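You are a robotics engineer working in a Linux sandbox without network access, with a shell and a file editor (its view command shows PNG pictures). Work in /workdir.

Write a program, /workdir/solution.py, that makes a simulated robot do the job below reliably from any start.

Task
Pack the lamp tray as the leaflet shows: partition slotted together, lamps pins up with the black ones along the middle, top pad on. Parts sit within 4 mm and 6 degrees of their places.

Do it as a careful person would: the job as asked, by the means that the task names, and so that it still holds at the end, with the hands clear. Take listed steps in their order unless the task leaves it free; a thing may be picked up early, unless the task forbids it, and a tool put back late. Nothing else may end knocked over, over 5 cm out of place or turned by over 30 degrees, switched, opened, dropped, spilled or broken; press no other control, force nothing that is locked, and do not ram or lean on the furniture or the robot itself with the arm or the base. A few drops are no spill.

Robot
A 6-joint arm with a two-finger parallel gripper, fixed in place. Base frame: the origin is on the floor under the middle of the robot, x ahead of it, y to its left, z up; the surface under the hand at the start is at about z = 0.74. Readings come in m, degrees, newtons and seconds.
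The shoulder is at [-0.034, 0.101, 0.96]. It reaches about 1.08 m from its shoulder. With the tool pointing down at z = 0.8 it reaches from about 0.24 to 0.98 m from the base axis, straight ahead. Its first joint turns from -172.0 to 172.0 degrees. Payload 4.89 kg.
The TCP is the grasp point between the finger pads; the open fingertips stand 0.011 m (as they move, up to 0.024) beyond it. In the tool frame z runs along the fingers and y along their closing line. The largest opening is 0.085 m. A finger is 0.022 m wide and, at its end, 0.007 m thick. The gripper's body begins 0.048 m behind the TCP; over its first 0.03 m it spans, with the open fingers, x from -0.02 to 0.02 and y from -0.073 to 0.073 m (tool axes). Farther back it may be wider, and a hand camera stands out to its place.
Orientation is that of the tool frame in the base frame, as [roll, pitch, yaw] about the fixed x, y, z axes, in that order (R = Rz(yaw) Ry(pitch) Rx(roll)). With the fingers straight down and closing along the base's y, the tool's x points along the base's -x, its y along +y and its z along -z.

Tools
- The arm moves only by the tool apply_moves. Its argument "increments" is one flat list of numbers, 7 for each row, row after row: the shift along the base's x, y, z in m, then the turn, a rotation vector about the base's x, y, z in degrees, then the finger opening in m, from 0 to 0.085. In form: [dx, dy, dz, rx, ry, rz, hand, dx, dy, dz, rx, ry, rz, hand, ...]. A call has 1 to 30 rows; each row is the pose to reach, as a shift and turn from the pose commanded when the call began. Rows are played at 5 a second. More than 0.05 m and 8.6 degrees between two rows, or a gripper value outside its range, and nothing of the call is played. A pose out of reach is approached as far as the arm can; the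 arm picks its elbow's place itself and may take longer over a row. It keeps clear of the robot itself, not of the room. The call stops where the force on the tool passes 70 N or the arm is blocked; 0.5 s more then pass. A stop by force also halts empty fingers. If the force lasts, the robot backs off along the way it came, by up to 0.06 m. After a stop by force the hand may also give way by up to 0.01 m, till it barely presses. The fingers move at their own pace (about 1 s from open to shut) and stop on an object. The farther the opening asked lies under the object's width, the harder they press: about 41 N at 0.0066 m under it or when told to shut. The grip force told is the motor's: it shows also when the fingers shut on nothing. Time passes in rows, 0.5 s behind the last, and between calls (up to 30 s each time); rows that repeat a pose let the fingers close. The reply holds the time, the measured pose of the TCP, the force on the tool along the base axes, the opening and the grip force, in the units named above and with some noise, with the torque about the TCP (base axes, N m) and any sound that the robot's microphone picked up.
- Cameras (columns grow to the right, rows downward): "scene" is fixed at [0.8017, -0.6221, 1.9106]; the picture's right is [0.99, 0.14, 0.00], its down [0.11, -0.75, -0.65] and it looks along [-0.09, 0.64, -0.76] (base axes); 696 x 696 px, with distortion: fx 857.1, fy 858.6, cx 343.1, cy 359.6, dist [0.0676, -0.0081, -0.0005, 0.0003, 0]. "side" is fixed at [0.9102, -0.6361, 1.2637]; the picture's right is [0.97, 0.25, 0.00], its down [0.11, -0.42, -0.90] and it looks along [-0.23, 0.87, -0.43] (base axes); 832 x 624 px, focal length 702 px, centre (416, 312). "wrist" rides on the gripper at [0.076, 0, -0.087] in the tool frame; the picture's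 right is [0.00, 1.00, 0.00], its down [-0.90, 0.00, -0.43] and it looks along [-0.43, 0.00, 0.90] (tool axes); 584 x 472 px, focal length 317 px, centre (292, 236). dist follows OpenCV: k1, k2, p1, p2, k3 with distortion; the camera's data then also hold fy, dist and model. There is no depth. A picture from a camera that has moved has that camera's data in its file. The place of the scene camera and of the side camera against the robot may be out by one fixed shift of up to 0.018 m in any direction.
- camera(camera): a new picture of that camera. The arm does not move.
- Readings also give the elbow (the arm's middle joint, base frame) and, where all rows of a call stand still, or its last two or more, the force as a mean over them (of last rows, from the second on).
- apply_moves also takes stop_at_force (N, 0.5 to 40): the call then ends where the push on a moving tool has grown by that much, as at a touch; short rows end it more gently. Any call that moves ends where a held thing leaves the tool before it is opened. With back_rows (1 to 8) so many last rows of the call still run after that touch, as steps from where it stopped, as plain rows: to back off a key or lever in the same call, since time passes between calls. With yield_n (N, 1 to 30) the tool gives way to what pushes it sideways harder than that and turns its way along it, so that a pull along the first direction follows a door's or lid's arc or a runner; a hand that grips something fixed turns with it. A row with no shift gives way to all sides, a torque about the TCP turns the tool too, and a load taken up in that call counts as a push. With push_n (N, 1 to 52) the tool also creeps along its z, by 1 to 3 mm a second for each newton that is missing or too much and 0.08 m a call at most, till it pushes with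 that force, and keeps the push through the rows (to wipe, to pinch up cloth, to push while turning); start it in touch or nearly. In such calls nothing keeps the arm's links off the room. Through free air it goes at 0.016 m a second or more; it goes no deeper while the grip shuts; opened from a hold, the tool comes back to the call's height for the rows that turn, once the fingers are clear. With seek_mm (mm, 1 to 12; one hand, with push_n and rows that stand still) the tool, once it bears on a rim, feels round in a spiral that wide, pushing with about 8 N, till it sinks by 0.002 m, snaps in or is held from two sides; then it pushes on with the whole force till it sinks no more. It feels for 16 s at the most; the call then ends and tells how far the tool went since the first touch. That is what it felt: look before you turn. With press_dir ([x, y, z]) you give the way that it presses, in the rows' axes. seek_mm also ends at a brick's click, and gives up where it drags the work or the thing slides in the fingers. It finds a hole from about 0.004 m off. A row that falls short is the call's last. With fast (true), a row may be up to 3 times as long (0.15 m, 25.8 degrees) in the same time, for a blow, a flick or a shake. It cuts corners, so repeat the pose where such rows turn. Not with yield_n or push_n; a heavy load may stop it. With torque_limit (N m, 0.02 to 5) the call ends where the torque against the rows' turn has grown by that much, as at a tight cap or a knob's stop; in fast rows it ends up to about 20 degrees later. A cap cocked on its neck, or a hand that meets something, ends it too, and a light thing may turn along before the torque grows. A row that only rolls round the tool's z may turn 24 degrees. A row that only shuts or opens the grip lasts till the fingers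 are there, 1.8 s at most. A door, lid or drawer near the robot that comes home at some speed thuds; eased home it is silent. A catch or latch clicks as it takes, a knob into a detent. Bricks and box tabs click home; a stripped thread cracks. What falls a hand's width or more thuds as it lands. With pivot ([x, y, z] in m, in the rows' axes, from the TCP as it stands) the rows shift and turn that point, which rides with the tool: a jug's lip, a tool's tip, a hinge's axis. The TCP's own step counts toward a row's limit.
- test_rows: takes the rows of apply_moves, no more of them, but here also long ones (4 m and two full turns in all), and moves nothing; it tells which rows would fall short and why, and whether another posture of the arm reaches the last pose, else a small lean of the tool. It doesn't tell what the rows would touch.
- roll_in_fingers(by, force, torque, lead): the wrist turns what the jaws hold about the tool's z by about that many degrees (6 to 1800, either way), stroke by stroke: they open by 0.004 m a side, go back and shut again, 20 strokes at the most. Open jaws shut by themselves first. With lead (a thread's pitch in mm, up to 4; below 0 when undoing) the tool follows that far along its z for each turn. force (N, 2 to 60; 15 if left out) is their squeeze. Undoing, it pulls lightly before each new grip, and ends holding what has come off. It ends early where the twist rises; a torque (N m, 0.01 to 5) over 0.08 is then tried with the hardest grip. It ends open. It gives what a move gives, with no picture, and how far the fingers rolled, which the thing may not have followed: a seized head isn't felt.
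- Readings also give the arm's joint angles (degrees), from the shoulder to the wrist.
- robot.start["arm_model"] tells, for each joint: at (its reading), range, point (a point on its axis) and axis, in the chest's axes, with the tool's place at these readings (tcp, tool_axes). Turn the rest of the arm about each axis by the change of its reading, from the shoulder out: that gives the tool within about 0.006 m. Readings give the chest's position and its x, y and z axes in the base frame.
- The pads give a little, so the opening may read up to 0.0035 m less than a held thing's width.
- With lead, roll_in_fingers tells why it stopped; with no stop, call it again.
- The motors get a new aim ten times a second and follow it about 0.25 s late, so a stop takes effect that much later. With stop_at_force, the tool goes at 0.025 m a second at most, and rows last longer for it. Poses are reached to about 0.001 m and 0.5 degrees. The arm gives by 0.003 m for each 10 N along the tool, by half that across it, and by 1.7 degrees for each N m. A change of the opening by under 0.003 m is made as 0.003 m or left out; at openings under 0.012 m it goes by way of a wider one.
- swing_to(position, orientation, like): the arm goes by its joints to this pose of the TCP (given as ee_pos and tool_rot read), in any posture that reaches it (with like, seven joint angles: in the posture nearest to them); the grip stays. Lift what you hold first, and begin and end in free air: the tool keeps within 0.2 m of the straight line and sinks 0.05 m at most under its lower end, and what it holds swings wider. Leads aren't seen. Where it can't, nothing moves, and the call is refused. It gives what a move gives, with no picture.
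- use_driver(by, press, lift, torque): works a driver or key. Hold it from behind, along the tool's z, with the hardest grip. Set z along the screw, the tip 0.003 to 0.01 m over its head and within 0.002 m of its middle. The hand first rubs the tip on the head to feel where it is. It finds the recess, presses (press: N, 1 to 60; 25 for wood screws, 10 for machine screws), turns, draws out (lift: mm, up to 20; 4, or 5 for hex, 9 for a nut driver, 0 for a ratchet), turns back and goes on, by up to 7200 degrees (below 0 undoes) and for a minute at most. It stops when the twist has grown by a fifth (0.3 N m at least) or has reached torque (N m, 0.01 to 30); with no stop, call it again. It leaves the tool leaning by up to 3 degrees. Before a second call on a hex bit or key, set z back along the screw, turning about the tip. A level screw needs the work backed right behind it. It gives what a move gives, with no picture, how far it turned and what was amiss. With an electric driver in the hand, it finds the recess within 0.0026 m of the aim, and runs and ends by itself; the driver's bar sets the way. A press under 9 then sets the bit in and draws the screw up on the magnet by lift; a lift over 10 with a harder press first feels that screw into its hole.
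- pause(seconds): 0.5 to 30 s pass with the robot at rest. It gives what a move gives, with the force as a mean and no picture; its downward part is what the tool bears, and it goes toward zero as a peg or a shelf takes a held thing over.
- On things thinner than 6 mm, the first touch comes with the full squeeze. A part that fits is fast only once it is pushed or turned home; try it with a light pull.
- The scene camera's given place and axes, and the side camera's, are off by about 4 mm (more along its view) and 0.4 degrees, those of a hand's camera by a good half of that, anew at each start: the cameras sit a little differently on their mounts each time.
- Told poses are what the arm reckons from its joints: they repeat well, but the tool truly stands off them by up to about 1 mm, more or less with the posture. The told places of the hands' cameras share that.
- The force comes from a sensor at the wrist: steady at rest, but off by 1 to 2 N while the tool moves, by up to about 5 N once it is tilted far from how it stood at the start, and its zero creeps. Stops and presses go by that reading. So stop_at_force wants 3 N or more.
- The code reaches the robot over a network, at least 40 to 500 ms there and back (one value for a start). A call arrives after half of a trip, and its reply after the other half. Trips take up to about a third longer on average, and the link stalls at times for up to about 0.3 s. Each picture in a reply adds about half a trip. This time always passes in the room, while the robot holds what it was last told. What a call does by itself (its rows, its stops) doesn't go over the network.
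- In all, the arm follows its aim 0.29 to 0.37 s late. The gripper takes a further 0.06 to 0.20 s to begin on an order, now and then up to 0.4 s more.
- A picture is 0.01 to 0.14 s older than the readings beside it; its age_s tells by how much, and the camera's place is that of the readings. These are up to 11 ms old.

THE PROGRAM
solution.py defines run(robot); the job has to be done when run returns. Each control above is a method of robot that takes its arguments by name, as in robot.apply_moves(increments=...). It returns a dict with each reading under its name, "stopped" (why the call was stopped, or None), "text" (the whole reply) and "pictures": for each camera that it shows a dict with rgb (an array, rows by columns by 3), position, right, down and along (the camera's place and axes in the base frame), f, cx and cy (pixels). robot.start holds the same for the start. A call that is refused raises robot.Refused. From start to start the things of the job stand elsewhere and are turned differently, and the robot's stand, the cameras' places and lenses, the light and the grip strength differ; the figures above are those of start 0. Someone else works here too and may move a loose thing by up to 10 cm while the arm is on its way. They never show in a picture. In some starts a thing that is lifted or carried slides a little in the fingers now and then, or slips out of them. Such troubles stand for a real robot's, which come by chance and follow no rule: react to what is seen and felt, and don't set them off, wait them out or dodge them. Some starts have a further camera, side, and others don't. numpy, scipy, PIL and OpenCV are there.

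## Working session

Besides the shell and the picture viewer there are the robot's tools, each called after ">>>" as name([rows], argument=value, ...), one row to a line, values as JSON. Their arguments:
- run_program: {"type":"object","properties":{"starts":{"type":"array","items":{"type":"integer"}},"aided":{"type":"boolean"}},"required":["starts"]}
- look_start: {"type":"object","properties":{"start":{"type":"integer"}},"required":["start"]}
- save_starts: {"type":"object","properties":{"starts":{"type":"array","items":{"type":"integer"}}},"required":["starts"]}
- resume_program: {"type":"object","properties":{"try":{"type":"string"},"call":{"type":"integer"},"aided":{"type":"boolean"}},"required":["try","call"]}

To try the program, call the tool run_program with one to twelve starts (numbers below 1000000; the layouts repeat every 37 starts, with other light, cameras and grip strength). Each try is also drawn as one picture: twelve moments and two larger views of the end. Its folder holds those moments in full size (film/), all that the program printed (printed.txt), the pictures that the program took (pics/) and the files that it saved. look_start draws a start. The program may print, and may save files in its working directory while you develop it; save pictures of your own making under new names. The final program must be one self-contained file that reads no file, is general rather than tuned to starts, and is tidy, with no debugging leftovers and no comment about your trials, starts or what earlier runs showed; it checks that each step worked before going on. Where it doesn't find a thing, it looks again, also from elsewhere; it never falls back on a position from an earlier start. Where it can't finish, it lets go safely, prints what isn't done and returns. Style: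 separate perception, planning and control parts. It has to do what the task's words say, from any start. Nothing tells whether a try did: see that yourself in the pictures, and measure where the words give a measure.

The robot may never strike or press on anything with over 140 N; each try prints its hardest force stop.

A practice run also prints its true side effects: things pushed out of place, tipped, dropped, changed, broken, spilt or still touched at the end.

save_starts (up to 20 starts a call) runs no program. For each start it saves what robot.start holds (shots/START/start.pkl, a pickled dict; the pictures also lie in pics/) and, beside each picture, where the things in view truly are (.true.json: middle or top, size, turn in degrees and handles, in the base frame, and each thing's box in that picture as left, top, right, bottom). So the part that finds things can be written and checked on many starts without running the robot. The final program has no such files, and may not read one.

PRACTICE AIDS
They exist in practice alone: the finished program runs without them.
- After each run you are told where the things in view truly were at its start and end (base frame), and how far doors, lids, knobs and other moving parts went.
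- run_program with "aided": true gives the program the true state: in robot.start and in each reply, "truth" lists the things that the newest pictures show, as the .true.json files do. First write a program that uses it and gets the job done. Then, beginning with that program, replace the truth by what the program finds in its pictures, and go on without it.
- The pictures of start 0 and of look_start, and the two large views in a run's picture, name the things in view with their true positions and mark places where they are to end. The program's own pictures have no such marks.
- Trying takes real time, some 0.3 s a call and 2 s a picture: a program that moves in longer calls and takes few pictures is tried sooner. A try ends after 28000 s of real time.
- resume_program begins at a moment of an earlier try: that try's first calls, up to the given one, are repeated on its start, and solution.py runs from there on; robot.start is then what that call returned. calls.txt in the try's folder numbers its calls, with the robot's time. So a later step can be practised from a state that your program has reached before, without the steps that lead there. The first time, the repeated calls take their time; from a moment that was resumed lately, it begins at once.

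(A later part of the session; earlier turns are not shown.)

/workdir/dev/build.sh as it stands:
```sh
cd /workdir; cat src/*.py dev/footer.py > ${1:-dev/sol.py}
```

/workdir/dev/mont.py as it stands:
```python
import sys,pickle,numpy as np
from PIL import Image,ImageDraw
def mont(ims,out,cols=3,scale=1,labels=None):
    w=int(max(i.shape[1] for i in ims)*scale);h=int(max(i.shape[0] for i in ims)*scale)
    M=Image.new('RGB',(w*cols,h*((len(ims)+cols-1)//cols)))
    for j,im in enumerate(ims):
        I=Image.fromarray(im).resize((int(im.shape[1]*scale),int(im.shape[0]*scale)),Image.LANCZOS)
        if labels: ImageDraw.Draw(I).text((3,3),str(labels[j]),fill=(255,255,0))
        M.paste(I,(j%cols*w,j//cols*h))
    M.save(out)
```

```bash
cd /workdir && cat src/b_perception.py
```

```text
# ======================================================================================
# Perception
# ======================================================================================

NOMINAL_MOUNT = np.array([[0.0, -0.9026, -0.4305, 0.0757],
                          [1.0, 0.0, 0.0, 0.0],
                          [0.0, -0.4305, 0.9026, -0.0864],
                          [0.0, 0.0, 0.0, 1.0]])
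BENCH_COLOUR = np.array([80, 95, 84], np.float32)
ON_BENCH = (0, 1, 5)
ANY_WAY = (0, 1, 2, 3, 4, 5)
CLEAR = 0.4


def told_camera_pose(picture):
    pose = shift(*picture["position"])
    axes = np.array([picture["right"], picture["down"], picture["along"]]).T
    pose[:3, :3] = Rotation.from_matrix(axes).as_matrix()
    return pose


def nudge(step):
    """Pose for a small step: three shifts in metres, three turns in degrees."""
    return shift(*step[:3]) @ turn(step[3:])


def tints(rgb):
    """How warm and how green each pixel is, whatever its brightness."""
    red, green, blue = np.moveaxis(np.log(rgb + 4.0), -1, 0)
    return red - blue, 2 * green - red - blue


def soft(value, width):
    return np.clip(value / width, -1, 1)


class View:
    """A picture, balanced on the bench's colour, with the pose and lens that it was taken with."""

    def __init__(self, picture, pose, tool=None, opening=None, slack=5):
        self.pose, self.tool = pose, tool
        self.focal = np.array([picture["f"], picture.get("fy", picture["f"])])
        self.centre = np.array([picture["cx"], picture["cy"]]) - 0.5
        self.distortion = picture.get("dist")
        self.rgb = self._balanced(picture["rgb"].astype(np.float32))
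        self.clear = np.ones(self.rgb.shape[:2], np.float32)
        self.clear[:3] = self.clear[-3:] = self.clear[:, :3] = self.clear[:, -3:] = 0
        if tool is not None:
            self._mask_gripper(opening, slack)
        self._layers = {}

    @staticmethod
    def _balanced(rgb):
        coarse = cv2.blur(rgb, (5, 5))[::4, ::4]
        warmth, greenness = tints(coarse)
        bench = (greenness > 0.2) & (np.abs(warmth + 0.05) < 0.22) & (coarse[..., 1] > 45)
        if bench.sum() < 300:
            return rgb
        gain = BENCH_COLOUR / np.median(coarse[bench], axis=0)
        return (rgb * gain / gain[1] * np.clip(gain[1], 0.7, 1.4)).astype(np.float32)

    def _mask_gripper(self, opening, slack):
        for solid in gripper_solids(opening):
            hull = cv2.convexHull(np.round(self.project(place(self.tool, solid))).astype(np.int32))
            cv2.fillConvexPoly(self.clear, hull, 0)
            cv2.polylines(self.clear, [hull], True, 0, 2 * slack)

    @property
    def eye(self):
        return self.pose[:3, 3]

    def project(self, points, pose=None):
        pose = self.pose if pose is None else pose
        local = (points - pose[:3, 3]) @ pose[:3, :3]
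        flat = np.clip(local[..., :2] / np.maximum(local[..., 2:], 1e-3), -2.5, 2.5)
        if self.distortion is not None:
            k1, k2, p1, p2, k3 = self.distortion
            x, y = flat[..., 0], flat[..., 1]
            r = np.minimum(x * x + y * y, 1.0)
            gain = 1 + r * (k1 + r * (k2 + r * k3))
            flat = np.stack([x * gain + 2 * p1 * x * y + p2 * (r + 2 * x * x),
                             y * gain + 2 * p2 * x * y + p1 * (r + 2 * y * y)], -1)
        return flat * self.focal + self.centre

    def layer(self, name):
        """Edge images, and colour classes from -1 (surely not) to 1 (surely), 0 where unseen."""
        if not self._layers:
            sharp = cv2.GaussianBlur(self.rgb, (0, 0), 0.6)
            smooth = cv2.GaussianBlur(self.rgb, (0, 0), 0.9)
            warmth, greenness = tints(smooth)
            light = smooth[..., 0] / BENCH_COLOUR[0]
            classes = {
                "bench": np.minimum.reduce([soft(greenness - 0.17, 0.04), soft(light - 0.3, 0.1),
                                            soft(0.24 - np.abs(warmth + 0.05), 0.05)]),
                "card": np.minimum(soft(warmth - 0.3, 0.08), soft(light - 0.4, 0.1)),
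                "blue": soft(-0.4 - warmth, 0.1),
                "white": np.minimum.reduce([soft(light - 1.2, 0.15), soft(0.18 - greenness, 0.04),
                                            soft(0.24 - np.abs(warmth - 0.06), 0.05)]),
                "paper": np.minimum(soft(light - 1.75, 0.15), soft(0.3 - warmth, 0.05)),
                "black": np.minimum(soft(0.68 - smooth[..., 1] / BENCH_COLOUR[1], 0.08),
                                    soft(0.22 - greenness, 0.08)),
            }
            warm = sharp[..., 0] - 0.85 * sharp[..., 2]
            classes["glow"] = np.clip(warm / 50, 0, 1.5)
            self._layers = {key: value * self.clear for key, value in classes.items()}
            self._layers.update(warm=warm, colour=sharp, clear=self.clear)
        return self._layers[name]

    def sample(self, name, pixels, interpolation=cv2.INTER_LINEAR):
        image = self.layer(name)
        grid = pixels.astype(np.float32).reshape(pixels.shape[0], -1, 2)
        values = cv2.remap(image, grid, None, interpolation)
        return values.reshape(pixels.shape[:-1] + image.shape[2:])

    def at(self, name, points):
        return self.sample(name, self.project(points))

    def share(self, name, points):
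        """The part of the points in sight that show a colour class; None if few are in sight."""
        seen = self.at("clear", points) > 0.9
        if seen.mean() < 0.3:
            return None
        return float((self.at(name, points)[seen] > 0).mean())


# ---- coarse search: slide a set of colour probes over the bench -----------------------

def patch(xs, ys, z, spacing=0.008):
    axes = [np.linspace(a, b, max(1, round(abs(b - a) / spacing) + 1)) for a, b in (xs, ys)]
    return np.array([(x, y, z) for x in axes[0] for y in axes[1]])


def border(length, width, z):
    sides = [patch((-length, length), (s * width, s * width), z) for s in (1, -1)]
    return np.vstack(sides + [patch((s * length, s * length), (-width, width), z) for s in (1, -1)])


def disc(radius, z):
    return np.vstack([ring((0, 0, z), radius * share, count)
                      for share, count in ((1.0, 16), (0.65, 10), (0.3, 5))])


def scan(view, probes, bench_z, centre, radius, step, yaws, count, apart, least):
    """Best poses for probes of (colour class, points at one height, weight), best first."""
    extent = max(np.linalg.norm(points[:, :2], axis=1).max() for _, points, _ in probes)
    rim, half = int(extent / step) + 2, int(radius / step)
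    ticks = step * np.arange(-half - rim, half + rim + 1)
    xs, ys = np.meshgrid(centre[0] + ticks, centre[1] + ticks)
    plans = [view.at(name, np.dstack([xs, ys, np.full_like(xs, bench_z + points[0, 2])]))
             for name, points, _ in probes]
    total = sum(abs(weight) for _, _, weight in probes)
    size = cv2.getOptimalDFTSize(len(ticks))
    spectra = [cv2.dft(np.pad(plan, (0, size - len(ticks)))) for plan in plans]
    best = np.full((2 * half + 1, 2 * half + 1), -1.0, np.float32)
    best_yaw = np.zeros_like(best)
    for yaw in yaws:
        product = 0
        for spectrum, (_, points, weight) in zip(spectra, probes):
            cells = np.round(place(turn(Z * yaw), points)[:, :2] / step).astype(int) + rim
            kernel = np.zeros((size, size), np.float32)
            np.add.at(kernel, (cells[:, 1], cells[:, 0]), weight / total / len(points))
            product = product + cv2.mulSpectrums(spectrum, cv2.dft(kernel), 0, conjB=True)
        score = cv2.idft(product, flags=cv2.DFT_SCALE)[:len(best), :len(best)]
        best_yaw[score > best] = yaw
        best = np.maximum(best, score)
    best = 0.95 * best + 0.05 * cv2.GaussianBlur(best, (0, 0), 2)
    found = []
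    while len(found) < count and best.max() > least:
        row, column = np.unravel_index(best.argmax(), best.shape)
        position = xs[row + rim, column + rim], ys[row + rim, column + rim], bench_z
        found.append((upright(position, best_yaw[row, column]), float(best[row, column])))
        cv2.circle(best, (int(column), int(row)), int(apart / step), -1.0, -1)
    return found


def poses(hits):
    return [pose for pose, _ in hits]


def scan_tray(view, bench_z, centre, radius):
    length, width = TRAY.OUTER
    probes = [("card", patch((-0.1, 0.1), (-0.06, 0.06), 0.02, 0.012), 0.5)]
    for z in (0.002, TRAY.HEIGHT):
        probes += [("card", border(length - 0.005, width - 0.004, z), 1.0),
                   ("card", border(length + 0.007, width + 0.007, z), -1.0)]
    return scan(view, probes, bench_z, centre, radius, 0.004, range(0, 180, 4), 3, 0.08, 0.2)


def scan_pad(view, bench_z, centre, radius):
    length, width = PAD.HALF
    top = PAD.THICKNESS
    holes = np.vstack([ring(hole, 0.007, 6) for hole in PAD.holes])
    webs = np.vstack([ring(hole, 0.022, 8) for hole in PAD.holes])
    probes = [("card", holes, -1.0), ("card", webs, 1.0),
              ("card", border(length + 0.007, width + 0.007, top), -0.5)]
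    return scan(view, probes, bench_z, centre, radius, 0.004, range(0, 180, 4), 2, 0.1, 0.3)


def scan_clutter(view, bench_z, centre, radius):
    """Places that look like a mix of card and blue, the size of the strips' rack."""
    probes = [("card", disc(0.06, 0.02), 1.0), ("blue", disc(0.06, 0.02), 1.0),
              ("bench", disc(0.07, 0.01), -0.5), ("bench", ring((0, 0, 0), 0.125, 48), 0.5)]
    return scan(view, probes, bench_z, centre, radius, 0.006, [0], 10, 0.1, -0.1)


def scan_strips(view, strips, foot_z, centre, radius, yaws):
    """Places for a set of (strip, sideways offset) that stand side by side on their edges."""
    tops, flanks, ends, beyond = [], [], [], []
    for strip, y in strips:
        half, top = strip.length / 2, strip.HEIGHT
        tops.append(patch((-half, half), (y, y), top, 0.002))
        for side in (1, -1):
            flanks.append(tops[-1] + side * 0.004 * Y)
            ends.append(patch((side * (half - 0.014), side * (half - 0.002)), (y, y), top, 0.002))
            beyond.append(ends[-1] + side * 0.016 * X)
    probes = [("glow", np.vstack(points), weight)
              for points, weight in ((tops, 1.0), (flanks, -1.0), (ends, 0.3), (beyond, -0.3))]
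    return scan(view, probes, foot_z, centre, radius, 0.002, yaws, 3, 0.02, 0.04)


def scan_leaflets(view, bench_z, centre, radius):
    def line(low, high, rise):
        run = rise * LEAFLET.RUN / LEAFLET.RISE
        return patch((low, high), (run, run), rise)

    half = LEAFLET.WIDTH / 2
    probes = [("paper", line(-half, half, -0.012), -1.0),
              ("paper", line(-half, half, LEAFLET.RISE + 0.012), -1.0)]
    for rise in (0.008, 0.09, 0.18, LEAFLET.RISE - 0.008):
        beside = np.vstack([line(s * (half + 0.008), s * (half + 0.03), rise) for s in (1, -1)])
        probes += [("paper", line(0.005 - half, half - 0.005, rise), 0.8), ("paper", beside, -0.3)]
    return scan(view, probes, bench_z, centre, radius, 0.008, range(0, 360, 3), 2, 0.4, 0.45)


def scan_lamps(view, colour, bench_z, centre, radius):
    probes = [(colour, disc(0.019, 0.008), 1.0), (colour, disc(0.007, 0.042), 0.5),
              (colour, ring((0, 0, 0.008), 0.032, 32), -1.0),
              (colour, ring((0, 0, 0.05), 0.03, 32), -0.3),
              ("bench", ring((0, 0, 0.004), 0.034, 32), 0.5)]
    return scan(view, probes, bench_z, centre, radius, 0.003, [0], 20, 0.04, 0.35)


# ---- fine fit: pull a shape's edges onto those of the picture --------------------------

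@dataclass
class Fit:
    pose: np.ndarray
    support: float = 0.0
    spread: float = 1.0

    def good(self, support=0.5, spread=0.0005):
        return self.support >= support and self.spread <= spread


@dataclass
class Matches:
    points: np.ndarray
    targets: np.ndarray
    normals: np.ndarray
    weights: np.ndarray

    def misses(self, pixels):
        return ((pixels - self.targets) * self.normals).sum(1)


def match_edges(view, shape, pose, reach, hiders=()):
    """For each edge sample in sight, the best picture edge within reach pixels across it."""
    samples = shape.outline(place(inverse(pose), view.eye))
    points = place(pose, samples[:, :3])
    seen = np.ones(len(points), bool)
    for other in hiders:
        back = inverse(other.pose)
        seen &= ~other.shape.hides(place(back, view.eye), place(back, points))
    if len(points):
        seen &= view.at("clear", points) > 0.99
    samples, points = samples[seen], points[seen]
    if not len(points):
        return Matches(np.zeros((0, 3)), np.zeros((0, 2)), np.zeros((0, 2)), np.zeros(0))
    pixels = view.project(points)
    along, outward = (view.project(place(pose, samples[:, :3] + 1e-4 * samples[:, k:k + 3])) - pixels
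                      for k in (3, 6))
    along = unit(along)
    normals = along[:, ::-1] * (1, -1)
    normals *= np.where((normals * outward).sum(1) < 0, -1, 1)[:, None]

    steps = np.arange(-reach - 1.0, reach + 1.01, 0.5)
    lines = pixels[:, None] + steps[None, :, None] * normals[:, None]
    signed = shape.channel == "warm"
    profile = np.mean([view.sample("warm" if signed else "colour", lines + k * along[:, None],
                                   cv2.INTER_CUBIC) for k in (-1, 0, 1)], axis=0)
    slope = profile[:, :-2] - profile[:, 2:]
    if not signed:
        slope = np.linalg.norm(slope + 2 * (slope - slope.mean(-1, keepdims=True)), axis=-1) / 2
    steps = steps[1:-1]
    before, here, after = slope[:, :-2], slope[:, 1:-1], slope[:, 2:]
    merit = np.where((here >= before) & (here >= after), here, 0) * (1 - 0.4 * (steps[1:-1] / reach) ** 2)
    rows, peak = np.arange(len(points)), merit.argmax(1)
    before, here, after = before[rows, peak], here[rows, peak], after[rows, peak]
    fraction = np.clip(0.5 * (before - after) / (before - 2 * here + after - 1e-6), -0.5, 0.5)
    offsets = steps[1:-1][peak] + 0.5 * fraction
    weights = np.clip((here - 2.0) / 8.0, 0, 1) * (merit[rows, peak] > 0)
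    return Matches(samples[:, :3], pixels + offsets[:, None] * normals, normals, weights)


def solve(misses, sigmas, start, tolerance):
    """Robust least squares with a Gaussian prior; returns the step and its covariance."""
    def terms(scaled):
        values = misses(scaled * sigmas)
        robust = np.sign(values) * tolerance * np.sqrt(np.log1p((values / tolerance) ** 2))
        return np.r_[robust / 0.5, scaled]

    result = least_squares(terms, start / sigmas, method="lm", max_nfev=25 * len(sigmas), xtol=1e-4)
    return result.x * sigmas, np.linalg.inv(result.jac.T @ result.jac) * np.outer(sigmas, sigmas)


def fit_shape(view, shape, pose, free=ON_BENCH, reaches=(8, 5, 3, 2), hiders=(), sigmas=(0.01, 5.0),
              frame=None):
    """Fit a pose to a picture along the free axes (0-2 shifts, 3-5 turns) of its own or a frame."""
    free, frame = list(free), pose if frame is None else frame
    in_frame = inverse(frame) @ pose
    scale = np.repeat(sigmas, 3)[free]
    values, covariance, matches = np.zeros(len(free)), np.diag(scale ** 2), None

    def posed(values):
        step = np.zeros(6)
        step[free] = values
        return frame @ nudge(step) @ in_frame

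    def misses(values):
        return matches.misses(view.project(place(posed(values), matches.points)))

    for reach in reaches:
        matches = match_edges(view, shape, posed(values), reach, hiders)
        if np.count_nonzero(matches.weights) < 12:
            return Fit(pose)
        values, covariance = solve(lambda v: misses(v) * matches.weights, scale, values, reach / 4)
    support = np.mean((np.abs(misses(values)) < 0.9) & (matches.weights > 0.1))
    spread = max(np.sqrt(covariance[k, k]) for k, axis in enumerate(free) if axis < 3)
    return Fit(posed(values), float(support), float(spread))


def calibrate(views, tray, mount):
    """Find the hand camera's true mount and the tray's pose from several views of the tray."""
    sigmas = np.r_[[0.004] * 3, [0.3] * 3, 0.02, 0.02, 0.001, 5.0]
    values = np.zeros(10)

    def unpack(values):
        return mount @ nudge(values[:6]), tray @ nudge(np.r_[values[6:9], 0, 0, values[9]])

    def misses(values):
        new_mount, new_tray = unpack(values)
        return [m.misses(view.project(place(new_tray, m.points), view.tool @ new_mount))
                for view, m in zip(views, matches)]

    for reach in (12, 8, 5, 3, 2, 2):
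        new_mount, new_tray = unpack(values)
        for view in views:
            view.pose = view.tool @ new_mount
        matches = [match_edges(view, TRAY, new_tray, reach) for view in views]
        weights = np.concatenate([m.weights for m in matches])
        values, _ = solve(lambda v: np.concatenate(misses(v)) * weights, sigmas, values, reach / 4)
    support = min(np.mean((np.abs(miss) < 0.9) & (m.weights > 0.1)) if len(miss) else 0.0
                  for miss, m in zip(misses(values), matches))
    return (*unpack(values), float(support))


def find_pins(view, lamp, pose, reach=0.003):
    """A lamp's pose from the round edges of its pin heads, and how clearly they stand out."""
    step, half = 0.00025, 64
    ticks = step * np.arange(-half, half + 1)
    xs, ys = np.meshgrid(ticks, ticks)
    pixels = view.project(place(pose, np.dstack([xs, ys, np.full_like(xs, lamp.HEIGHT)])))
    light = np.log(np.abs(view.sample("colour", pixels, cv2.INTER_CUBIC).mean(-1)) + 25)
    down, right = np.gradient(cv2.GaussianBlur(light, (0, 0), 1.2), 1000 * step)
    slope = right + 1j * down
    edges = np.exp(2j * np.angle(slope)) * np.abs(slope) / (np.abs(slope) + 0.1)
    spokes = (xs + 1j * ys)[half - 16:half + 17, half - 16:half + 17]
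    rim = np.exp(-0.5 * ((np.abs(spokes) - lamp.PIN_RADIUS) / 0.0003) ** 2)
    head = np.exp(2j * np.angle(spokes)) * rim / rim.sum()
    spots = np.float32(cv2.filter2D(edges.real, -1, head.real) + cv2.filter2D(edges.imag, -1, head.imag))
    span = int(reach / step)
    best = (-1.0, 0, 0, 0)
    for yaw in range(180):
        offset = lamp.PIN_OFFSET / step * turn(Z * yaw)[:2, 0]
        first, second = (cv2.getRectSubPix(spots, (2 * span + 1,) * 2, tuple(half + side * offset))
                         for side in (1, -1))
        score = (first + second) / 2 - 0.3 * np.abs(first - second)
        row, column = np.unravel_index(score.argmax(), score.shape)
        best = max(best, (float(score[row, column]), yaw, column - span, row - span))
    strength, yaw, column, row = best
    return pose @ upright((step * column, step * row, 0), yaw), strength


def find_top_edge(view, strip, seat):
    """The pose of a strip in its slots, from where its grey or blue face ends, and how clearly."""
    side = np.sign(place(inverse(seat), view.eye)[1]) * strip.THICKNESS / 2
    edge = patch((-0.42 * strip.length, 0.42 * strip.length), (side, side), strip.HEIGHT, 0.002)
    options = [seat @ shift(z=rise) @ turn(Y * pitch)
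               for rise in np.arange(-0.003, 0.026, 0.0005) for pitch in np.arange(-5, 5.1, 0.25)]
    points = np.array([place(option, edge) for option in options])
    above, below = (tints(view.at("colour", points + height * Z) + 30)[0] for height in (0.0014, -0.0014))
    contrast = (above - below) * view.at("clear", points)
    best = contrast.mean(1).argmax()
    return options[best], float(np.mean(contrast[best] > 0.05))


# ---- finding the things -----------------------------------------------------------------

def spot_racks(view, bench_z, centre, radius, others, strips):
    """Likely places of the rack by the strips that stand in it, best first."""
    seeds = [pose for pose in poses(scan_clutter(view, bench_z, centre, radius))
             if all(distance(pose, other) > 0.14 for other in others)]
    found = [hit for seed in seeds[:5] for hit in
             scan_strips(view, strips, bench_z + RACK.FLOOR, origin(seed), 0.05, range(0, 360, 2))]
    return [pose @ shift(z=-RACK.FLOOR) for pose in poses(sorted(found, key=lambda hit: -hit[1]))]


def spot_lamps(view, lamp, bench_z, centre, radius, hiders=()):
    """Upright lamps of one colour whose outlines fit a close picture."""
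    fits = [fit_shape(view, lamp, pose, (0, 1), (9, 5, 3, 2), hiders)
            for pose, score in scan_lamps(view, lamp.colour, bench_z, centre, radius) if score > 0.5]
    return [fit.pose for fit in fits if fit.good(0.6, 0.001)]


def fit_strip(view, strip, pose, hiders, reach=0.015):
    """Fit a standing strip: sideways by its top edges, then lengthwise by its ends and slots."""
    pose = fit_shape(view, strip, pose, (1, 5), (6, 4, 2), hiders).pose
    offsets = np.arange(-reach, reach, 0.0002)
    points = np.zeros((len(strip.marks), len(offsets), 3))
    points[..., 0], points[..., 2] = strip.marks[:, None] + offsets, strip.HEIGHT
    before, after = (view.at("colour", place(pose, points + side * 0.0006 * X)) for side in (-1, 1))
    steps = np.sqrt(np.linalg.norm(before - after, axis=2) * view.at("clear", place(pose, points)))
    pose = pose @ shift(offsets[steps.sum(0).argmax()])
    return fit_shape(view, strip, pose, ON_BENCH, (2, 2), hiders)
```

```bash
cd /workdir && cat src/d_control.py dev/footer.py dev/tools.py
```

```text
# ======================================================================================
# Control
# ======================================================================================

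class Slipped(Exception):
    """What was carried has left the fingers."""


class Hand:
    """Moves the tool and the fingers, and takes the pictures."""

    ROWS_PER_CALL = 20
    GUARD_FORCE = 6.0

    def __init__(self, robot):
        self.robot, self.reading = robot, robot.start
        self.arm = Arm(robot.start)
        self.mount = NOMINAL_MOUNT
        self.opening = FULL_OPENING
        self.cargo = None

    @property
    def tool(self):
        pose = shift(*self.reading["ee_pos"])
        pose[:3, :3] = Rotation.from_euler("xyz", self.reading["tool_rot"], degrees=True).as_matrix()
        return pose

    @property
    def width(self):
        return float(np.clip(self.reading["width"], 0, FULL_OPENING))

    def look(self):
        picture = self.robot.camera(camera="wrist")["pictures"]["wrist"]
        tool = told_camera_pose(picture) @ inverse(NOMINAL_MOUNT)
        tool[:3, 3] = self.reading["ee_pos"]
        return View(picture, tool @ self.mount, tool, self.width)

    def overlook(self, camera):
        picture = self.robot.camera(camera=camera)["pictures"][camera]
        return View(picture, told_camera_pose(picture))

    def wait(self, seconds):
        self.reading = self.robot.pause(seconds=seconds)

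    def play(self, path, **guards):
        """Go through poses, one a row; False if the call was stopped."""
        for first in range(0, len(path), self.ROWS_PER_CALL):
            tool = self.tool
            rows = [[*(origin(pose) - origin(tool)), *rotation_between(tool, pose), self.opening]
                    for pose in path[first:first + self.ROWS_PER_CALL]]
            self.reading = self.robot.apply_moves(increments=np.ravel(rows).tolist(), **guards)
            stopped = bool(self.reading["stopped"])
            if stopped and self.cargo is not None:
                self.wait(0.5)
            self._check_cargo()
            if stopped:
                return False
        return True

    def _check_cargo(self):
        if self.cargo is not None and self.width < 0.4 * hold_of(self.cargo.shape).width:
            self.cargo = None
            raise Slipped

    def travel(self, goal, bench, opening=None):
        """Go to a pose above the things on the bench."""
        self.opening = self.opening if opening is None else opening
        for _ in range(3):
            rows = self.arm.route(self.tool, goal, round(self.width, 2), bench, self.cargo)
            self.play(rows + rows[-1:])
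            if distance(self.tool, rows[-1]) < 0.004:
                return True
        return False

    def slide(self, goal, step=0.015, **guards):
        """Go straight to a pose that is near."""
        return self.play(self.arm.path([self.tool, goal], step, 200 * step), **guards)

    def feel_to(self, goal, step=0.003, force=GUARD_FORCE):
        """Go slowly to a pose, stopping at a touch; returns how far short the tool ended."""
        self.slide(goal, step, stop_at_force=force)
        return distance(self.tool, goal)

    def settle(self, goal, tolerance=0.0004, via=()):
        """Reach a pose closely: the joints stick, so each try comes in slowly from aside."""
        aside = goal @ nudge([0.002, 0.002, -0.003, 0.4, 0.4, 0.8])
        for _ in range(4):
            self.play(self.arm.path([self.tool, *via, aside], 0.015, 4.0)
                      + self.arm.path([aside, goal], 0.0015, 0.4))
            via = ()
            miss = np.linalg.norm((origin(self.tool) - origin(goal))[:2])
            if miss < tolerance and np.linalg.norm(rotation_between(self.tool, goal)) < 0.5:
                break

    def set_fingers(self, opening):
        self.opening = opening
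        self.play([self.tool])

    def let_go(self):
        opening, self.cargo = hold_of(self.cargo.shape).release, None
        self.set_fingers(opening)

    def rise(self, height, step=0.015):
        return self.slide(self.arm.drawn_in(raised(self.tool, height)), step)

    def withdraw(self):
        """Rise out of whatever is around the fingers, slowly at first."""
        self.rise(0.03, 0.007)
        self.rise(LIFT - 0.03)


# DEV ONLY
import pickle as _pk, time as _tm, copy as _cp, traceback as _tb
_LOG = []
_JOB = [None]
def _fmt(a):
    if isinstance(a, np.ndarray) and a.shape == (4, 4):
        r = Rotation.from_matrix(a[:3, :3]).as_rotvec(degrees=True)
        return "[%.1f %.1f %.1f | %.1f %.1f %.1f]" % (*(a[:3, 3] * 1e3), *r)
    if isinstance(a, (float, np.floating)):
        return "%.4f" % a
    if isinstance(a, Thing): return a.shape.name + _fmt(a.pose)
    if isinstance(a, Fit): return "Fit(%s %.2f %.2fmm)" % (_fmt(a.pose), a.support, a.spread * 1e3)
    if isinstance(a, (list, tuple)): return "(" + " ".join(map(_fmt, a)) + ")"
    return str(a)
_EV = []
def say(*a):
    if str(a[0]).isupper(): _EV.append(" ".join(map(_fmt, a[:2])))
    print("   ", *map(_fmt, a))
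_run = run
def run(robot):
    count = [0]
    class Spy:
        start = robot.start
        Refused = robot.Refused
        def __getattr__(self, name):
            def call(**kw):
                count[0] += 1
                o = getattr(robot, name)(**kw)
                if name == "camera":
                    j = _JOB[0]; b = j.bench
                    pic = o["pictures"][kw["camera"]]
                    _LOG.append(dict(call=count[0], camera=kw["camera"], meta={k: v for k, v in pic.items() if k != "rgb"},
                        png=cv2.imencode(".png", pic["rgb"])[1], reading={k: v for k, v in j.hand.reading.items() if k not in ("pictures", "text")},
                        mount=j.hand.mount, cargo=j.hand.cargo and (j.hand.cargo.shape.name, j.hand.cargo.pose),
                        things=b and [(t.shape.name, t.pose) for t in b.things()], packed=b and len(b.packed), truth=o.get("truth")))
                    print("PIC", len(_LOG) - 1, "call", count[0], kw["camera"], "t", j.hand.reading["time"])
                elif o.get("stopped"):
                    print("STOP call", count[0], o["stopped"][:90], o["ee_pos"], o["force"], o["torque"], o["width"])
                elif "sound" in o.get("text", "") or "heard" in o.get("text", ""):
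                    print("SOUND call", count[0], o["text"][-200:])
                return o
            return call
    init = Job.__init__
    def spy_init(self, r):
        init(self, r); _JOB[0] = self
    Job.__init__ = spy_init
    t0 = _tm.process_time()
    try:
        _run(Spy())
    except Exception:
        print(_tb.format_exc())
    finally:
        Job.__init__ = init
        _pk.dump(_LOG, open("log.pkl", "wb"))
        print(" " * 3000)
        print("SUMMARY packed", len(_JOB[0].bench.packed), "events", _EV)
        print("cpu", _tm.process_time() - t0, "calls", count[0], "pics", len(_LOG))
import subprocess;subprocess.run(['bash','/workdir/dev/build.sh'])
import pickle,json,time,re,glob
from sol import *
from mont import mont
np.set_printoptions(precision=4,suppress=True,linewidth=200)
def start(i):
    s=pickle.load(open(f'/workdir/shots/{i}/start.pkl','rb'));t=json.load(open(f'/workdir/shots/{i}/pics/000_scene.true.json'))['things']
    return s,t
def canvas(v,k=1): return cv2.resize(np.clip(v.rgb,0,255).astype(np.uint8),None,fx=k,fy=k,interpolation=cv2.INTER_CUBIC)
def dots(im,v,P,col=(255,0,0),k=1):
    for u in v.project(P):
        if abs(u).max()<2000: cv2.circle(im,tuple(np.round(((u+.5)*k-.5)*16).astype(int).tolist()),8,col,-1,cv2.LINE_AA,4)
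def draw(im,v,shape,pose,col=(255,0,0),k=1):
    dots(im,v,place(pose,shape.outline(place(inverse(pose),v.eye))[:,:3]),col,k)
SHAPES={s.name:s for s in (TRAY,PAD,RACK,LEAFLET,LONG_STRIP,SHORT_STRIP,*LAMPS.values())}
from sol import _fmt as fmt
class Log:
    def __init__(s,n,k="*"):
        s.dir=glob.glob(f'/workdir/runs/{n:03d}_start{k}')[0];s.L=pickle.load(open(s.dir+'/log.pkl','rb'))
    def __len__(s): return len(s.L)
    def view(s,i,mount=None):
        e=s.L[i];pic=dict(e['meta'],rgb=cv2.imdecode(e['png'],1))
        if e['camera']!='wrist': return View(pic,told_camera_pose(pic))
        tool=told_camera_pose(pic)@inverse(NOMINAL_MOUNT);tool[:3,3]=e['reading']['ee_pos']
        return View(pic,tool@(e['mount'] if mount is None else mount),tool,float(np.clip(e['reading']['width'],0,.085)))
    def things(s,i): return [Thing(SHAPES[n],p) for n,p in s.L[i]['things'] or []]
    def cargo(s,i):
        c=s.L[i]['cargo'];return c and Thing(SHAPES[c[0]],c[1])
    def show(s,idx,out='v/a.png',cols=3,scale=1,overlay=False):
        ims=[]
        for i in idx:
            v=s.view(i);im=canvas(v)
            if overlay:
                for t in s.things(i):
                    if len(t.shape.edges) or isinstance(t.shape,Lamp): draw(im,v,t.shape,t.pose)
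                c=s.cargo(i)
                if c and v.tool is not None: draw(im,v,c.shape,v.tool@c.pose,(0,255,255))
            ims.append(im)
        mont(ims,'/workdir/'+out,cols,scale,labels=list(idx))
```

```bash
cd /workdir && cat src/e_job.py
```

```text
# ======================================================================================
# The job
# ======================================================================================

BENCH_HEIGHT = 0.74
WORK_CENTRE, WORK_RADIUS = (0.7, 0.15), 0.65
CALIBRATION_VIEWS = ((-100, 0, 0, 0), (-50, 25, 0, 0), (0, 0, -0.03, -0.11), (0, 0, -0.03, 0.11),
                     (50, 25, 0, 0), (100, 0, 0, 0))


class Unfinished(Exception):
    """The job cannot be taken further."""


class Scout:
    """Takes the cameras to the things and keeps the record of the bench up to date."""

    def __init__(self, hand, bench):
        self.hand, self.arm, self.bench = hand, hand.arm, bench
        self.home, self.scene_offset = hand.tool, np.eye(4)
        self.veers = itertools.cycle((0, 25, -25))

    def view_of(self, target, span, slant=15.0, heading=None, tilt=0.0, opening=None):
        hand = self.hand
        if heading is None:
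            heading = bearing(self.arm.outward(target))
        if opening is None or hand.cargo is not None:
            opening = hand.opening
        pose = self.arm.viewpoint(target, heading, span, slant, opening, self.bench, tilt, hand.cargo)
        hand.travel(pose, self.bench, opening)
        return hand.look()

    def overview(self):
        """The scene camera's picture, with the arm out of its way, and the area to scan in it."""
        if distance(self.hand.tool, self.home) > 0.01:
            self.hand.travel(self.home, self.bench)
        view = self.hand.overlook("scene")
        view.pose = self.scene_offset @ view.pose
        return view, self.bench.height, WORK_CENTRE, WORK_RADIUS

    def sweep(self, hints):
        """Pictures of the whole bench from high up, beginning near the hinted poses."""
        stations, veer = self.arm.stations(self.bench.height), next(self.veers)
        first = [np.linalg.norm(stations - origin(hint), axis=1).argmin() for hint in hints]
        for index in dict.fromkeys([*first, *range(len(stations))]):
            station = stations[index]
            far = np.linalg.norm((station - self.arm.base)[:2]) > 0.9
            heading = bearing(self.arm.outward(station)) + veer
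            yield self.view_of(station, 0.34, 10.0, heading, 25 * far, 0.06), self.bench.height, station, 0.4

    # ---- the tray -----------------------------------------------------------------------

    def survey(self):
        """Find the leaflet and the tray, and calibrate the cameras on the tray."""
        bench = self.bench
        scene = self.overview()
        self.note_leaflet(scene)
        hints = poses(scan_tray(*scene))
        for _ in range(3):
            if self.search_tray(hints) and self.calibrate():
                break
        else:
            raise Unfinished("the tray was not found")
        scene = self.overview()
        seen = fit_shape(scene[0], TRAY, bench.tray.pose, (0, 1), (14, 9, 5, 3))
        say("scene offset", origin(bench.tray.pose) - origin(seen.pose), seen.support)
        if seen.good(0.4, 0.001):
            self.scene_offset = shift(*(origin(bench.tray.pose) - origin(seen.pose)))
            scene[0].pose = self.scene_offset @ scene[0].pose
            self.note_leaflet(scene)

    def note_leaflet(self, scene):
        for pose in poses(scan_leaflets(*scene))[:1]:
            self.bench.leaflet = Thing(LEAFLET, pose @ LEAFLET.LEAN)

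    def search_tray(self, hints):
        for area in self.sweep(hints):
            for pose in poses(scan_tray(*area)):
                fit = fit_shape(area[0], TRAY, pose, (0, 1, 2, 5), (12, 8, 5, 3, 2), sigmas=(0.005, 5))
                say("tray search", fit)
                if fit.good(0.55, 0.003):
                    self.bench.move_tray(upright((*fit.pose[:2, 3], self.bench.height), yaw_of(fit.pose)))
                    return True
        return False

    def calibrate(self):
        bench = self.bench
        target = origin(bench.tray.pose) + TRAY.HEIGHT * Z
        ahead = bearing(self.arm.outward(target))
        views = [self.view_of(target + place(turn(Z * (ahead + veer)), (forward, aside, 0)),
                              0.22, 12.0, ahead + veer, tilt, 0.06)
                 for veer, tilt, forward, aside in CALIBRATION_VIEWS]
        mount, tray, support = calibrate(views, bench.tray.pose, NOMINAL_MOUNT)
        say("calibrated", (inverse(NOMINAL_MOUNT) @ mount), tray, support)
        if support < 0.5:
            return False
        if tray[:3, 1] @ self.arm.outward(origin(tray)) < 0:
            tray = tray @ turn(Z * 180)
        self.hand.mount, bench.tray.pose, bench.height = mount, tray, tray[2, 3]
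        return True

    def refresh_tray(self, view, reaches=(4, 3, 2)):
        """Refit the tray in a picture; False if it is not seen where it was."""
        bench, hiders = self.bench, self.bench.contents()
        if self.hand.cargo is not None:
            hiders.append(Thing(self.hand.cargo.shape, view.tool @ self.hand.cargo.pose))
        fit = fit_shape(view, TRAY, bench.tray.pose, ON_BENCH, reaches, hiders, (0.003, 2.0))
        say("tray", inverse(bench.tray.pose) @ fit.pose, fit.support, fit.spread)
        if fit.support > 0.6:
            bench.tray.pose = fit.pose
        return fit.support > 0.6

    def find_tray(self):
        """Look for the tray where it was, then everywhere."""
        for _ in range(3):
            view = self.view_of(origin(self.bench.tray.pose), 0.27, 8.0)
            if self.refresh_tray(view, (10, 6, 3, 2)):
                return
            self.search_tray([self.bench.tray.pose] + poses(scan_tray(*self.overview())))
        raise Unfinished("the tray was not found again")

    # ---- loose parts --------------------------------------------------------------------

    def find(self, shape):
        """A loose part of this shape, closely measured, or None."""
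        finder = {Strip: self.find_strip, Lamp: self.find_lamp, Pad: self.find_pad}
        return finder[type(shape)](shape)

    def note_rack(self, view, pose):
        """Record the rack if the strips that should still be in it are seen near a pose."""
        bench = self.bench
        strips = [Thing(strip, pose @ shift(0, y, RACK.FLOOR)) for strip, y in bench.racked]
        fits = [fit_strip(view, strip.shape, strip.pose, [other for other in strips if other is not strip])
                for strip in strips]
        say("rack", pose, [fit.support for fit in fits])
        if np.mean([fit.support for fit in fits]) < 0.5:
            return False
        bench.rack = Thing(RACK, pose)
        bench.loose = [thing for thing in bench.loose if not isinstance(thing.shape, Strip)] + strips
        return True

    def search_rack(self):
        bench = self.bench
        scene = self.overview()
        hints = spot_racks(*scene, [bench.tray.pose] + poses(scan_pad(*scene))[:1], bench.racked)
        for area in self.sweep(hints[:2]):
            for pose in spot_racks(*area, [bench.tray.pose], bench.racked)[:6]:
                if self.note_rack(area[0], pose):
                    return True
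        return False

    def find_strip(self, strip):
        bench = self.bench
        if bench.rack is None and not self.search_rack():
            return None
        guess = bench.rack.pose @ shift(0, bench.racked[-1][1], RACK.FLOOR)
        heading = yaw_of(guess)
        if abs(wrap(heading - bearing(self.arm.outward(origin(guess))))) > 90:
            heading += 180
        near_end = origin(guess) - turn(Z * heading)[:3, 0] * strip.length / 2 + strip.HEIGHT * Z
        view = self.view_of(near_end, 0.17, 0.0, heading, opening=0.04)
        yaw = round(yaw_of(bench.rack.pose))
        hits = scan_strips(view, bench.racked, bench.height + RACK.FLOOR, origin(bench.rack.pose), 0.015,
                           range(yaw - 4, yaw + 5))
        if not hits or not self.note_rack(view, hits[0][0] @ shift(z=-RACK.FLOOR)):
            bench.rack = None
            return None
        part = bench.of_shape(strip)[-1]
        fit = fit_strip(view, strip, part.pose, bench.things(but=part))
        say("strip", fit)
        part.pose = fit.pose
        return part if fit.good(0.6) else None

    def note_lamps(self, view, height, centre, radius):
        bench = self.bench
        for lamp in LAMPS.values():
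            for pose in spot_lamps(view, lamp, height, centre, radius, [bench.tray]):
                if not bench.taken(origin(pose)):
                    bench.forget_lamps(pose, 0.04)
                    bench.loose.append(Thing(lamp, pose))

    def search_lamps(self, lamp):
        view, *area = self.overview()
        hints = [pose for pose, score in scan_lamps(view, lamp.colour, *area)
                 if score > 0.6 and not self.bench.taken(origin(pose))]
        for area in self.sweep(hints[:4]):
            self.note_lamps(*area)
            if self.bench.of_shape(lamp):
                return True
        return False

    def find_lamp(self, lamp):
        bench = self.bench
        if not bench.of_shape(lamp) and not self.search_lamps(lamp):
            return None
        guess = min(bench.of_shape(lamp), key=lambda thing: distance(thing.pose, bench.tray.pose)).pose
        ahead = bearing(self.arm.outward(origin(guess)))
        for slant, veer in ((17.0, 0), (25.0, 0), (20.0, 60), (20.0, -60)):
            view = self.view_of(origin(guess) + lamp.HEIGHT * Z, 0.15, slant, ahead + veer,
                                opening=hold_of(lamp).approach)
            bench.forget_lamps(guess, 0.03)
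            self.note_lamps(view, bench.height, origin(guess), 0.2)
            near = [thing for thing in bench.of_shape(lamp) if distance(thing.pose, guess) < 0.03]
            if not near and slant > 17.0:
                return None
            for part in near:
                pins, strength = find_pins(view, lamp, part.pose)
                say("lamp", part.pose, pins, strength)
                part.pose = upright(origin(part.pose), yaw_of(pins))
                if strength > CLEAR:
                    return part
        return None

    def note_pad(self, view, *area):
        for pose in poses(scan_pad(view, *area)):
            fit = fit_shape(view, PAD, pose)
            say("pad", fit)
            if fit.good(0.6):
                self.bench.loose.append(Thing(PAD, fit.pose))
                return True
        return False

    def find_pad(self, pad):
        bench = self.bench
        if not bench.of_shape(pad):
            if not any(self.note_pad(*area) for area in self.sweep(poses(scan_pad(*self.overview())))):
                return None
        guess = bench.of_shape(pad)[0]
        view = self.view_of(origin(guess.pose), 0.25, 15.0, opening=0.05)
        bench.loose.remove(guess)
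        return bench.of_shape(pad)[0] if self.note_pad(view, bench.height, origin(guess.pose), 0.15) else None

    def still_there(self, part):
        """A last look from above a part, which also refines its place."""
        free = (0, 1) if isinstance(part.shape, Lamp) else ON_BENCH
        fit = fit_shape(self.hand.look(), part.shape, part.pose, free, (5, 3, 2),
                        self.bench.things(but=part), (0.002, 1.0))
        say("above", inverse(part.pose) @ fit.pose, fit.support, fit.spread)
        return fit.support > 0.4 and distance(fit.pose, part.pose) < 0.003

    # ---- packed parts -------------------------------------------------------------------

    def slot_views(self, slot):
        """Pictures of a slot from several sides."""
        seat = self.bench.tray.pose @ slot.pose
        ahead = bearing(self.arm.outward(origin(seat)))
        if isinstance(slot.shape, Strip):
            across = ahead + wrap(yaw_of(seat) + 90 - ahead, 180)
            for veer in (0, 30, -30):
                yield self.view_of(origin(seat) + Strip.HEIGHT * Z, 0.19, 33.0, across + veer, opening=0.08)
        elif isinstance(slot.shape, Lamp):
            heading = bearing(-self.hand.tool[:3, 0])
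            for veer in (heading - ahead, 0, 60, -60):
                yield self.view_of(origin(seat) + Lamp.HEIGHT * Z, 0.165, 20.0, ahead + veer)
        else:
            for veer in (0, 45, -45):
                yield self.view_of(origin(seat), 0.22, 15.0, ahead + veer, opening=0.06)

    def look_into(self, slot):
        """The part that is in a slot, or None; one that seems out of place is looked at again."""
        bench, shape, sightings = self.bench, slot.shape, []
        for view in self.slot_views(slot):
            self.refresh_tray(view)
            seat = bench.tray.pose @ slot.pose
            if isinstance(shape, Strip):
                pose, strength = find_top_edge(view, shape, seat)
            elif isinstance(shape, Lamp):
                pose, strength = find_pins(view, shape, seat, 0.004)
            else:
                fit = fit_shape(view, shape, seat, ANY_WAY, (8, 5, 3, 2), bench.things(), (0.004, 2.0))
                pose, strength = fit.pose, fit.support
            say("packed", shape.name, inverse(seat) @ pose, strength)
            if strength > CLEAR and slot.holds(inverse(bench.tray.pose) @ pose):
                return Thing(shape, pose)
            sightings.append((strength, Thing(shape, pose)))
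        strength, part = max(sightings, key=lambda sighting: sighting[0])
        return part if strength > CLEAR else None


class Job:
    """Packs one part after the other, and tries again where a step did not work."""

    ATTEMPTS = 6

    def __init__(self, robot):
        self.hand, self.bench = Hand(robot), Bench(BENCH_HEIGHT)
        self.arm = self.hand.arm
        self.scout = Scout(self.hand, self.bench)

    def pick(self, part, transfer):
        hand, bench, hold = self.hand, self.bench, hold_of(part.shape)
        take = part.pose @ transfer.take
        hand.travel(self.arm.drawn_in(raised(take, 0.06)), bench, hold.approach)
        if not self.scout.still_there(part):
            return False
        hand.settle(raised(take, 0.03), 0.001)
        if hand.feel_to(take, 0.005) > 0.003:
            hand.withdraw()
            return False
        hand.set_fingers(0.0)
        say("gripped", hand.width)
        if not hold.width - 0.002 < hand.width < hold.width + 0.008:
            hand.set_fingers(hold.approach)
            hand.withdraw()
            return False
        in_hand = inverse(transfer.grip) @ transfer.take @ inverse(hand.tool) @ part.pose
        hand.cargo = Thing(part.shape, shift(y=-in_hand[1, 3]) @ in_hand)
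        bench.loose = [thing for thing in bench.loose if thing is not part]
        hand.withdraw()
        return True

    def seated_tool(self, transfer):
        return self.bench.tray.pose @ transfer.seat @ inverse(self.hand.cargo.pose)

    def take_aim(self, transfer):
        """From above the slot, look at where the tray stands and how the part hangs."""
        hand, shape = self.hand, self.hand.cargo.shape
        back = 0.0 if isinstance(shape, Lamp) else 0.045
        hand.travel(raised(self.seated_tool(transfer), LIFT) @ shift(back), self.bench)
        view = hand.look()
        if shape is PAD:
            held = view.tool @ hand.cargo.pose
            fit = fit_shape(view, PAD, held, ANY_WAY, (16, 12, 8, 5, 3, 2), frame=view.tool)
            say("in hand", inverse(held) @ fit.pose, fit.support, fit.spread)
            if fit.good():
                hand.cargo.pose = inverse(view.tool) @ fit.pose
        if not self.scout.refresh_tray(view) and shape is not PAD:
            self.scout.find_tray()

    def lower(self, transfer, offset):
        """Lower the part into its slot; True if it went all the way."""
        hand, hold = self.hand, hold_of(self.hand.cargo.shape)
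        goal = shift(*place(turn(Z * yaw_of(self.bench.tray.pose @ transfer.seat)), offset)) \
            @ self.seated_tool(transfer)
        hand.travel(raised(goal, 0.075), self.bench)
        hand.settle(raised(goal, 0.05), hold.tolerance)
        short = hand.feel_to(goal)
        say("lowered", short, hand.reading["force"], hand.reading["torque"])
        if 0.007 < short < hold.snug:
            short = hand.feel_to(goal, force=15.0)
            say("pushed", short, hand.reading["force"], hand.reading["torque"])
        if short > 0.003:
            say("SHORT", round(short * 1000))
        if short < hold.slack:
            return True
        hand.slide(raised(goal, LIFT))
        return False

    def put(self, transfer):
        for offset in AIM_OFFSETS:
            self.take_aim(transfer)
            if self.lower(transfer, offset):
                self.hand.let_go()
                self.hand.withdraw()
                return True
        return False

    def put_back(self, part):
        hand = self.hand
        goal = part.pose @ inverse(hand.cargo.pose)
        hand.travel(self.arm.drawn_in(raised(goal, LIFT)), self.bench)
        hand.settle(self.arm.drawn_in(raised(goal, 0.04)))
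        hand.feel_to(self.arm.drawn_in(goal))
        hand.let_go()
        hand.withdraw()

    def move(self, part, slot):
        transfer = plan_transfer(self.arm, self.bench, part, slot, self.hand.tool)
        if transfer is None:
            raise Unfinished("a %s is out of reach" % slot.shape.name)
        try:
            if self.pick(part, transfer) and not self.put(transfer):
                say("PUTBACK", slot.shape.name)
                self.put_back(part)
        except Slipped:
            say("SLIPPED", slot.shape.name, self.hand.tool)
            self.hand.look()
            self.scout.view_of(origin(self.hand.tool) * (1, 1, 0) + self.bench.height * Z, 0.25, opening=0.06)

    def pack(self, slot):
        bench, in_slot = self.bench, None
        for _ in range(self.ATTEMPTS):
            part = in_slot or self.scout.find(slot.shape)
            if part is None:
                say("NOTFOUND", slot.shape.name)
                continue
            self.move(part, slot)
            in_slot = self.scout.look_into(slot)
            if in_slot is not None and slot.holds(inverse(bench.tray.pose) @ in_slot.pose):
                bench.packed.append(slot)
                return
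            say("AGAIN" if in_slot is None else "REGRIP", slot.shape.name)
        raise Unfinished("a %s could not be put into its place" % slot.shape.name)

    def run(self):
        self.scout.survey()
        for slot in packing_order():
            self.pack(slot)


def run(robot):
    try:
        Job(robot).run()
    except Unfinished as reason:
        print("Not done:", reason)
```

```bash
cd /workdir && ls runs && grep -v "^ *$" runs/009_start3/printed.txt | head -90 | cut -c1-200; cat dev/multi.py dev/show.py
```

```text
003_start0
004_start0
005_start0
006_start1
006_start36
006_start6
006_start9
007_start1
007_start6
008_start1
008_start27
008_start29
008_start6
009_start2
009_start29
009_start3
009_start4
009_start5
009_start6
009_start7
009_start8
PIC 0 call 1 scene t 0.0
PIC 1 call 3 wrist t 2.9
    tray search Fit([733.6 70.6 739.0 | 0.0 0.0 133.7] 0.95 0.07mm)
PIC 2 call 5 wrist t 7.4
PIC 3 call 7 wrist t 11.2
PIC 4 call 9 wrist t 15.1
PIC 5 call 11 wrist t 18.1
PIC 6 call 13 wrist t 21.8
PIC 7 call 15 wrist t 25.8
    calibrated [-0.4 2.8 0.5 | 0.2 -0.1 -0.0] [735.4 70.0 739.5 | 0.0 0.0 133.7] 0.8137
PIC 8 call 17 scene t 30.9
    scene offset [-0.02188367  0.00903643  0.        ] 0.5000
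PIC 9 call 18 scene t 30.9
PIC 10 call 20 wrist t 36.0
    rack [858.0 -185.5 739.5 | 0.0 0.0 138.0] (0.9651 0.8161 0.4889 0.4327 0.5577)
PIC 11 call 22 wrist t 39.9
    rack [856.0 -183.5 739.5 | 0.0 0.0 137.0] (0.9322 0.8333 0.5319 0.4930 0.6146)
    strip Fit([815.2 -238.1 747.5 | 0.0 0.0 137.2] 0.61 10.00mm)
    NOTFOUND long strip
PIC 12 call 24 wrist t 41.9
    rack [854.0 -181.5 739.5 | 0.0 0.0 137.0] (0.9310 0.8269 0.4651 0.4928 0.5638)
    strip Fit([815.4 -238.2 747.5 | 0.0 0.0 137.1] 0.56 10.00mm)
    NOTFOUND long strip
PIC 13 call 26 wrist t 44.0
    rack [854.0 -181.5 739.5 | 0.0 0.0 137.0] (0.9298 0.8269 0.4118 0.4923 0.5638)
    strip Fit([815.4 -238.2 747.5 | 0.0 0.0 137.2] 0.56 10.00mm)
    NOTFOUND long strip
PIC 14 call 28 wrist t 46.0
    rack [852.0 -179.5 739.5 | 0.0 0.0 137.0] (0.9286 0.8200 0.4490 0.4925 0.5435)
    strip Fit([815.5 -238.1 747.5 | 0.0 0.0 137.2] 0.54 10.00mm)
    NOTFOUND long strip
PIC 15 call 30 wrist t 48.1
    rack [852.0 -179.5 739.5 | 0.0 0.0 137.0] (0.9286 0.8200 0.4419 0.4925 0.5484)
    strip Fit([815.6 -238.3 747.5 | 0.0 0.0 137.2] 0.55 10.00mm)
    NOTFOUND long strip
PIC 16 call 32 wrist t 50.2
    rack [854.0 -181.5 739.5 | 0.0 0.0 137.0] (0.9286 0.8600 0.4500 0.4769 0.5543)
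    strip Fit([815.3 -238.6 747.5 | 0.0 0.0 137.3] 0.55 10.00mm)
    NOTFOUND long strip
Not done: a long strip could not be put into its place
SUMMARY packed 0 events ['NOTFOUND long strip', 'NOTFOUND long strip', 'NOTFOUND long strip', 'NOTFOUND long strip', 'NOTFOUND long strip', 'NOTFOUND long strip']
cpu 4.734772659 calls 32 pics 17
import sys
from tools import *
ims=[];lab=[];ov='o' in sys.argv
for a in sys.argv[1:]:
    if a=='o': continue
    n,st,idx=a.split('/');L=Log(int(n),st)
    for i in map(int,idx.split(',')):
        v=L.view(i);im=canvas(v)
        if ov:
            for t in L.things(i):
                if len(t.shape.edges) or isinstance(t.shape,Lamp): draw(im,v,t.shape,t.pose)
            c=L.cargo(i)
            if c and v.tool is not None: draw(im,v,c.shape,v.tool@c.pose,(0,255,255))
        if im.shape[0]!=472: im=cv2.resize(im,(int(im.shape[1]*472/im.shape[0]),472))
        ims.append(im);lab.append(f'{n}/{st}/{i}')
mont(ims,'/workdir/v/a.png',3 if len(ims)<10 else 4,1 if len(ims)<10 else .75,labels=lab)
import sys
from tools import *
a=sys.argv[1:];ov='o' in a;a=[int(x) for x in a if x!='o']
Log(a[0],a[1]).show(a[2:],overlay=ov,cols=3 if len(a)<12 else 4,scale=1 if len(a)<12 else .75)
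```

```bash
cd /workdir && grep -v "^ *$" runs/009_start6/printed.txt | grep -n -i "pad\|STOP\|grip" | cut -c1-200 | head -70
```

```text
21:    gripped 0.0030
33:    gripped 0.0030
34:STOP call 52 stopped in row 6: the held thing left the tool; the commanded pose is now the measured one [0.9357, -0.1274, 0.8672] [-0.1, 0.8, -0.7] [-0.12, -0.01, 0.0] 0.0
53:    gripped 0.0033
65:    gripped 0.0030
77:    gripped 0.0030
89:    gripped 0.0030
102:    gripped 0.0226
118:    gripped 0.0226
129:    gripped 0.0226
140:    gripped 0.0226
151:    gripped 0.0226
162:    gripped 0.0218
173:    gripped 0.0218
184:    gripped 0.0218
195:    gripped 0.0226
206:    gripped 0.0218
217:    gripped 0.0226
231:    gripped 0.0218
240:    pad Fit([1129.5 32.8 739.5 | 0.0 0.0 40.7] 1.00 0.06mm)
242:    pad Fit([1129.4 32.6 739.5 | 0.0 0.0 40.7] 0.99 0.04mm)
245:    gripped 0.0178
248:    packed top pad [2.6 -1.7 13.5 | 0.0 -0.0 -0.0] 0.4884
251:    packed top pad [0.6 1.4 8.0 | -0.1 0.3 0.2] 0.1610
254:    packed top pad [-11.1 2.7 13.7 | -4.3 0.0 -0.0] 0.3957
255:    REGRIP top pad
260:    packed top pad [2.6 -1.7 13.3 | -0.0 -0.0 -0.0] 0.4922
263:    packed top pad [1.3 1.7 8.2 | -0.7 0.2 0.1] 0.1608
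266:    packed top pad [-12.3 1.6 13.3 | -2.5 0.0 -0.0] 0.4398
267:    REGRIP top pad
270:    gripped 0.0000
273:    packed top pad [2.6 -1.7 13.3 | -0.0 -0.0 0.0] 0.4825
276:    packed top pad [2.5 1.8 9.4 | -1.7 -1.2 -0.9] 0.2529
279:    packed top pad [-12.5 1.5 13.4 | -2.3 0.1 -0.0] 0.4419
280:    REGRIP top pad
283:    gripped 0.0000
286:    packed top pad [2.6 -1.7 13.3 | -0.0 -0.0 -0.0] 0.4844
289:    packed top pad [1.6 3.7 9.0 | -3.1 -2.4 -1.8] 0.2430
292:    packed top pad [-12.4 2.1 13.7 | -3.4 0.1 -0.0] 0.4372
293:    REGRIP top pad
296:    gripped 0.0000
299:    packed top pad [2.6 -1.7 13.4 | 0.0 -0.0 0.0] 0.4883
302:    packed top pad [-0.1 1.1 7.4 | 0.6 0.1 0.1] 0.1547
305:    packed top pad [-12.2 1.9 13.3 | -3.0 0.1 -0.0] 0.4439
306:    REGRIP top pad
309:    gripped 0.0000
312:    packed top pad [2.6 -1.7 13.5 | -0.0 -0.0 -0.0] 0.4864
315:    packed top pad [1.4 2.4 9.9 | -2.6 -2.0 -1.5] 0.2344
318:    packed top pad [-12.2 1.7 13.3 | -2.7 0.0 -0.0] 0.4601
319:    REGRIP top pad
320:Not done: a top pad could not be put into its place
321:SUMMARY packed 17 events ['SLIPPED long strip', 'AGAIN long strip', 'NOTFOUND white lamp', 'REGRIP top pad', 'REGRIP top pad', 'REGRIP top pad', 'REGRIP top pad', 'REGRIP top pad', 'REGRIP top pad
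```

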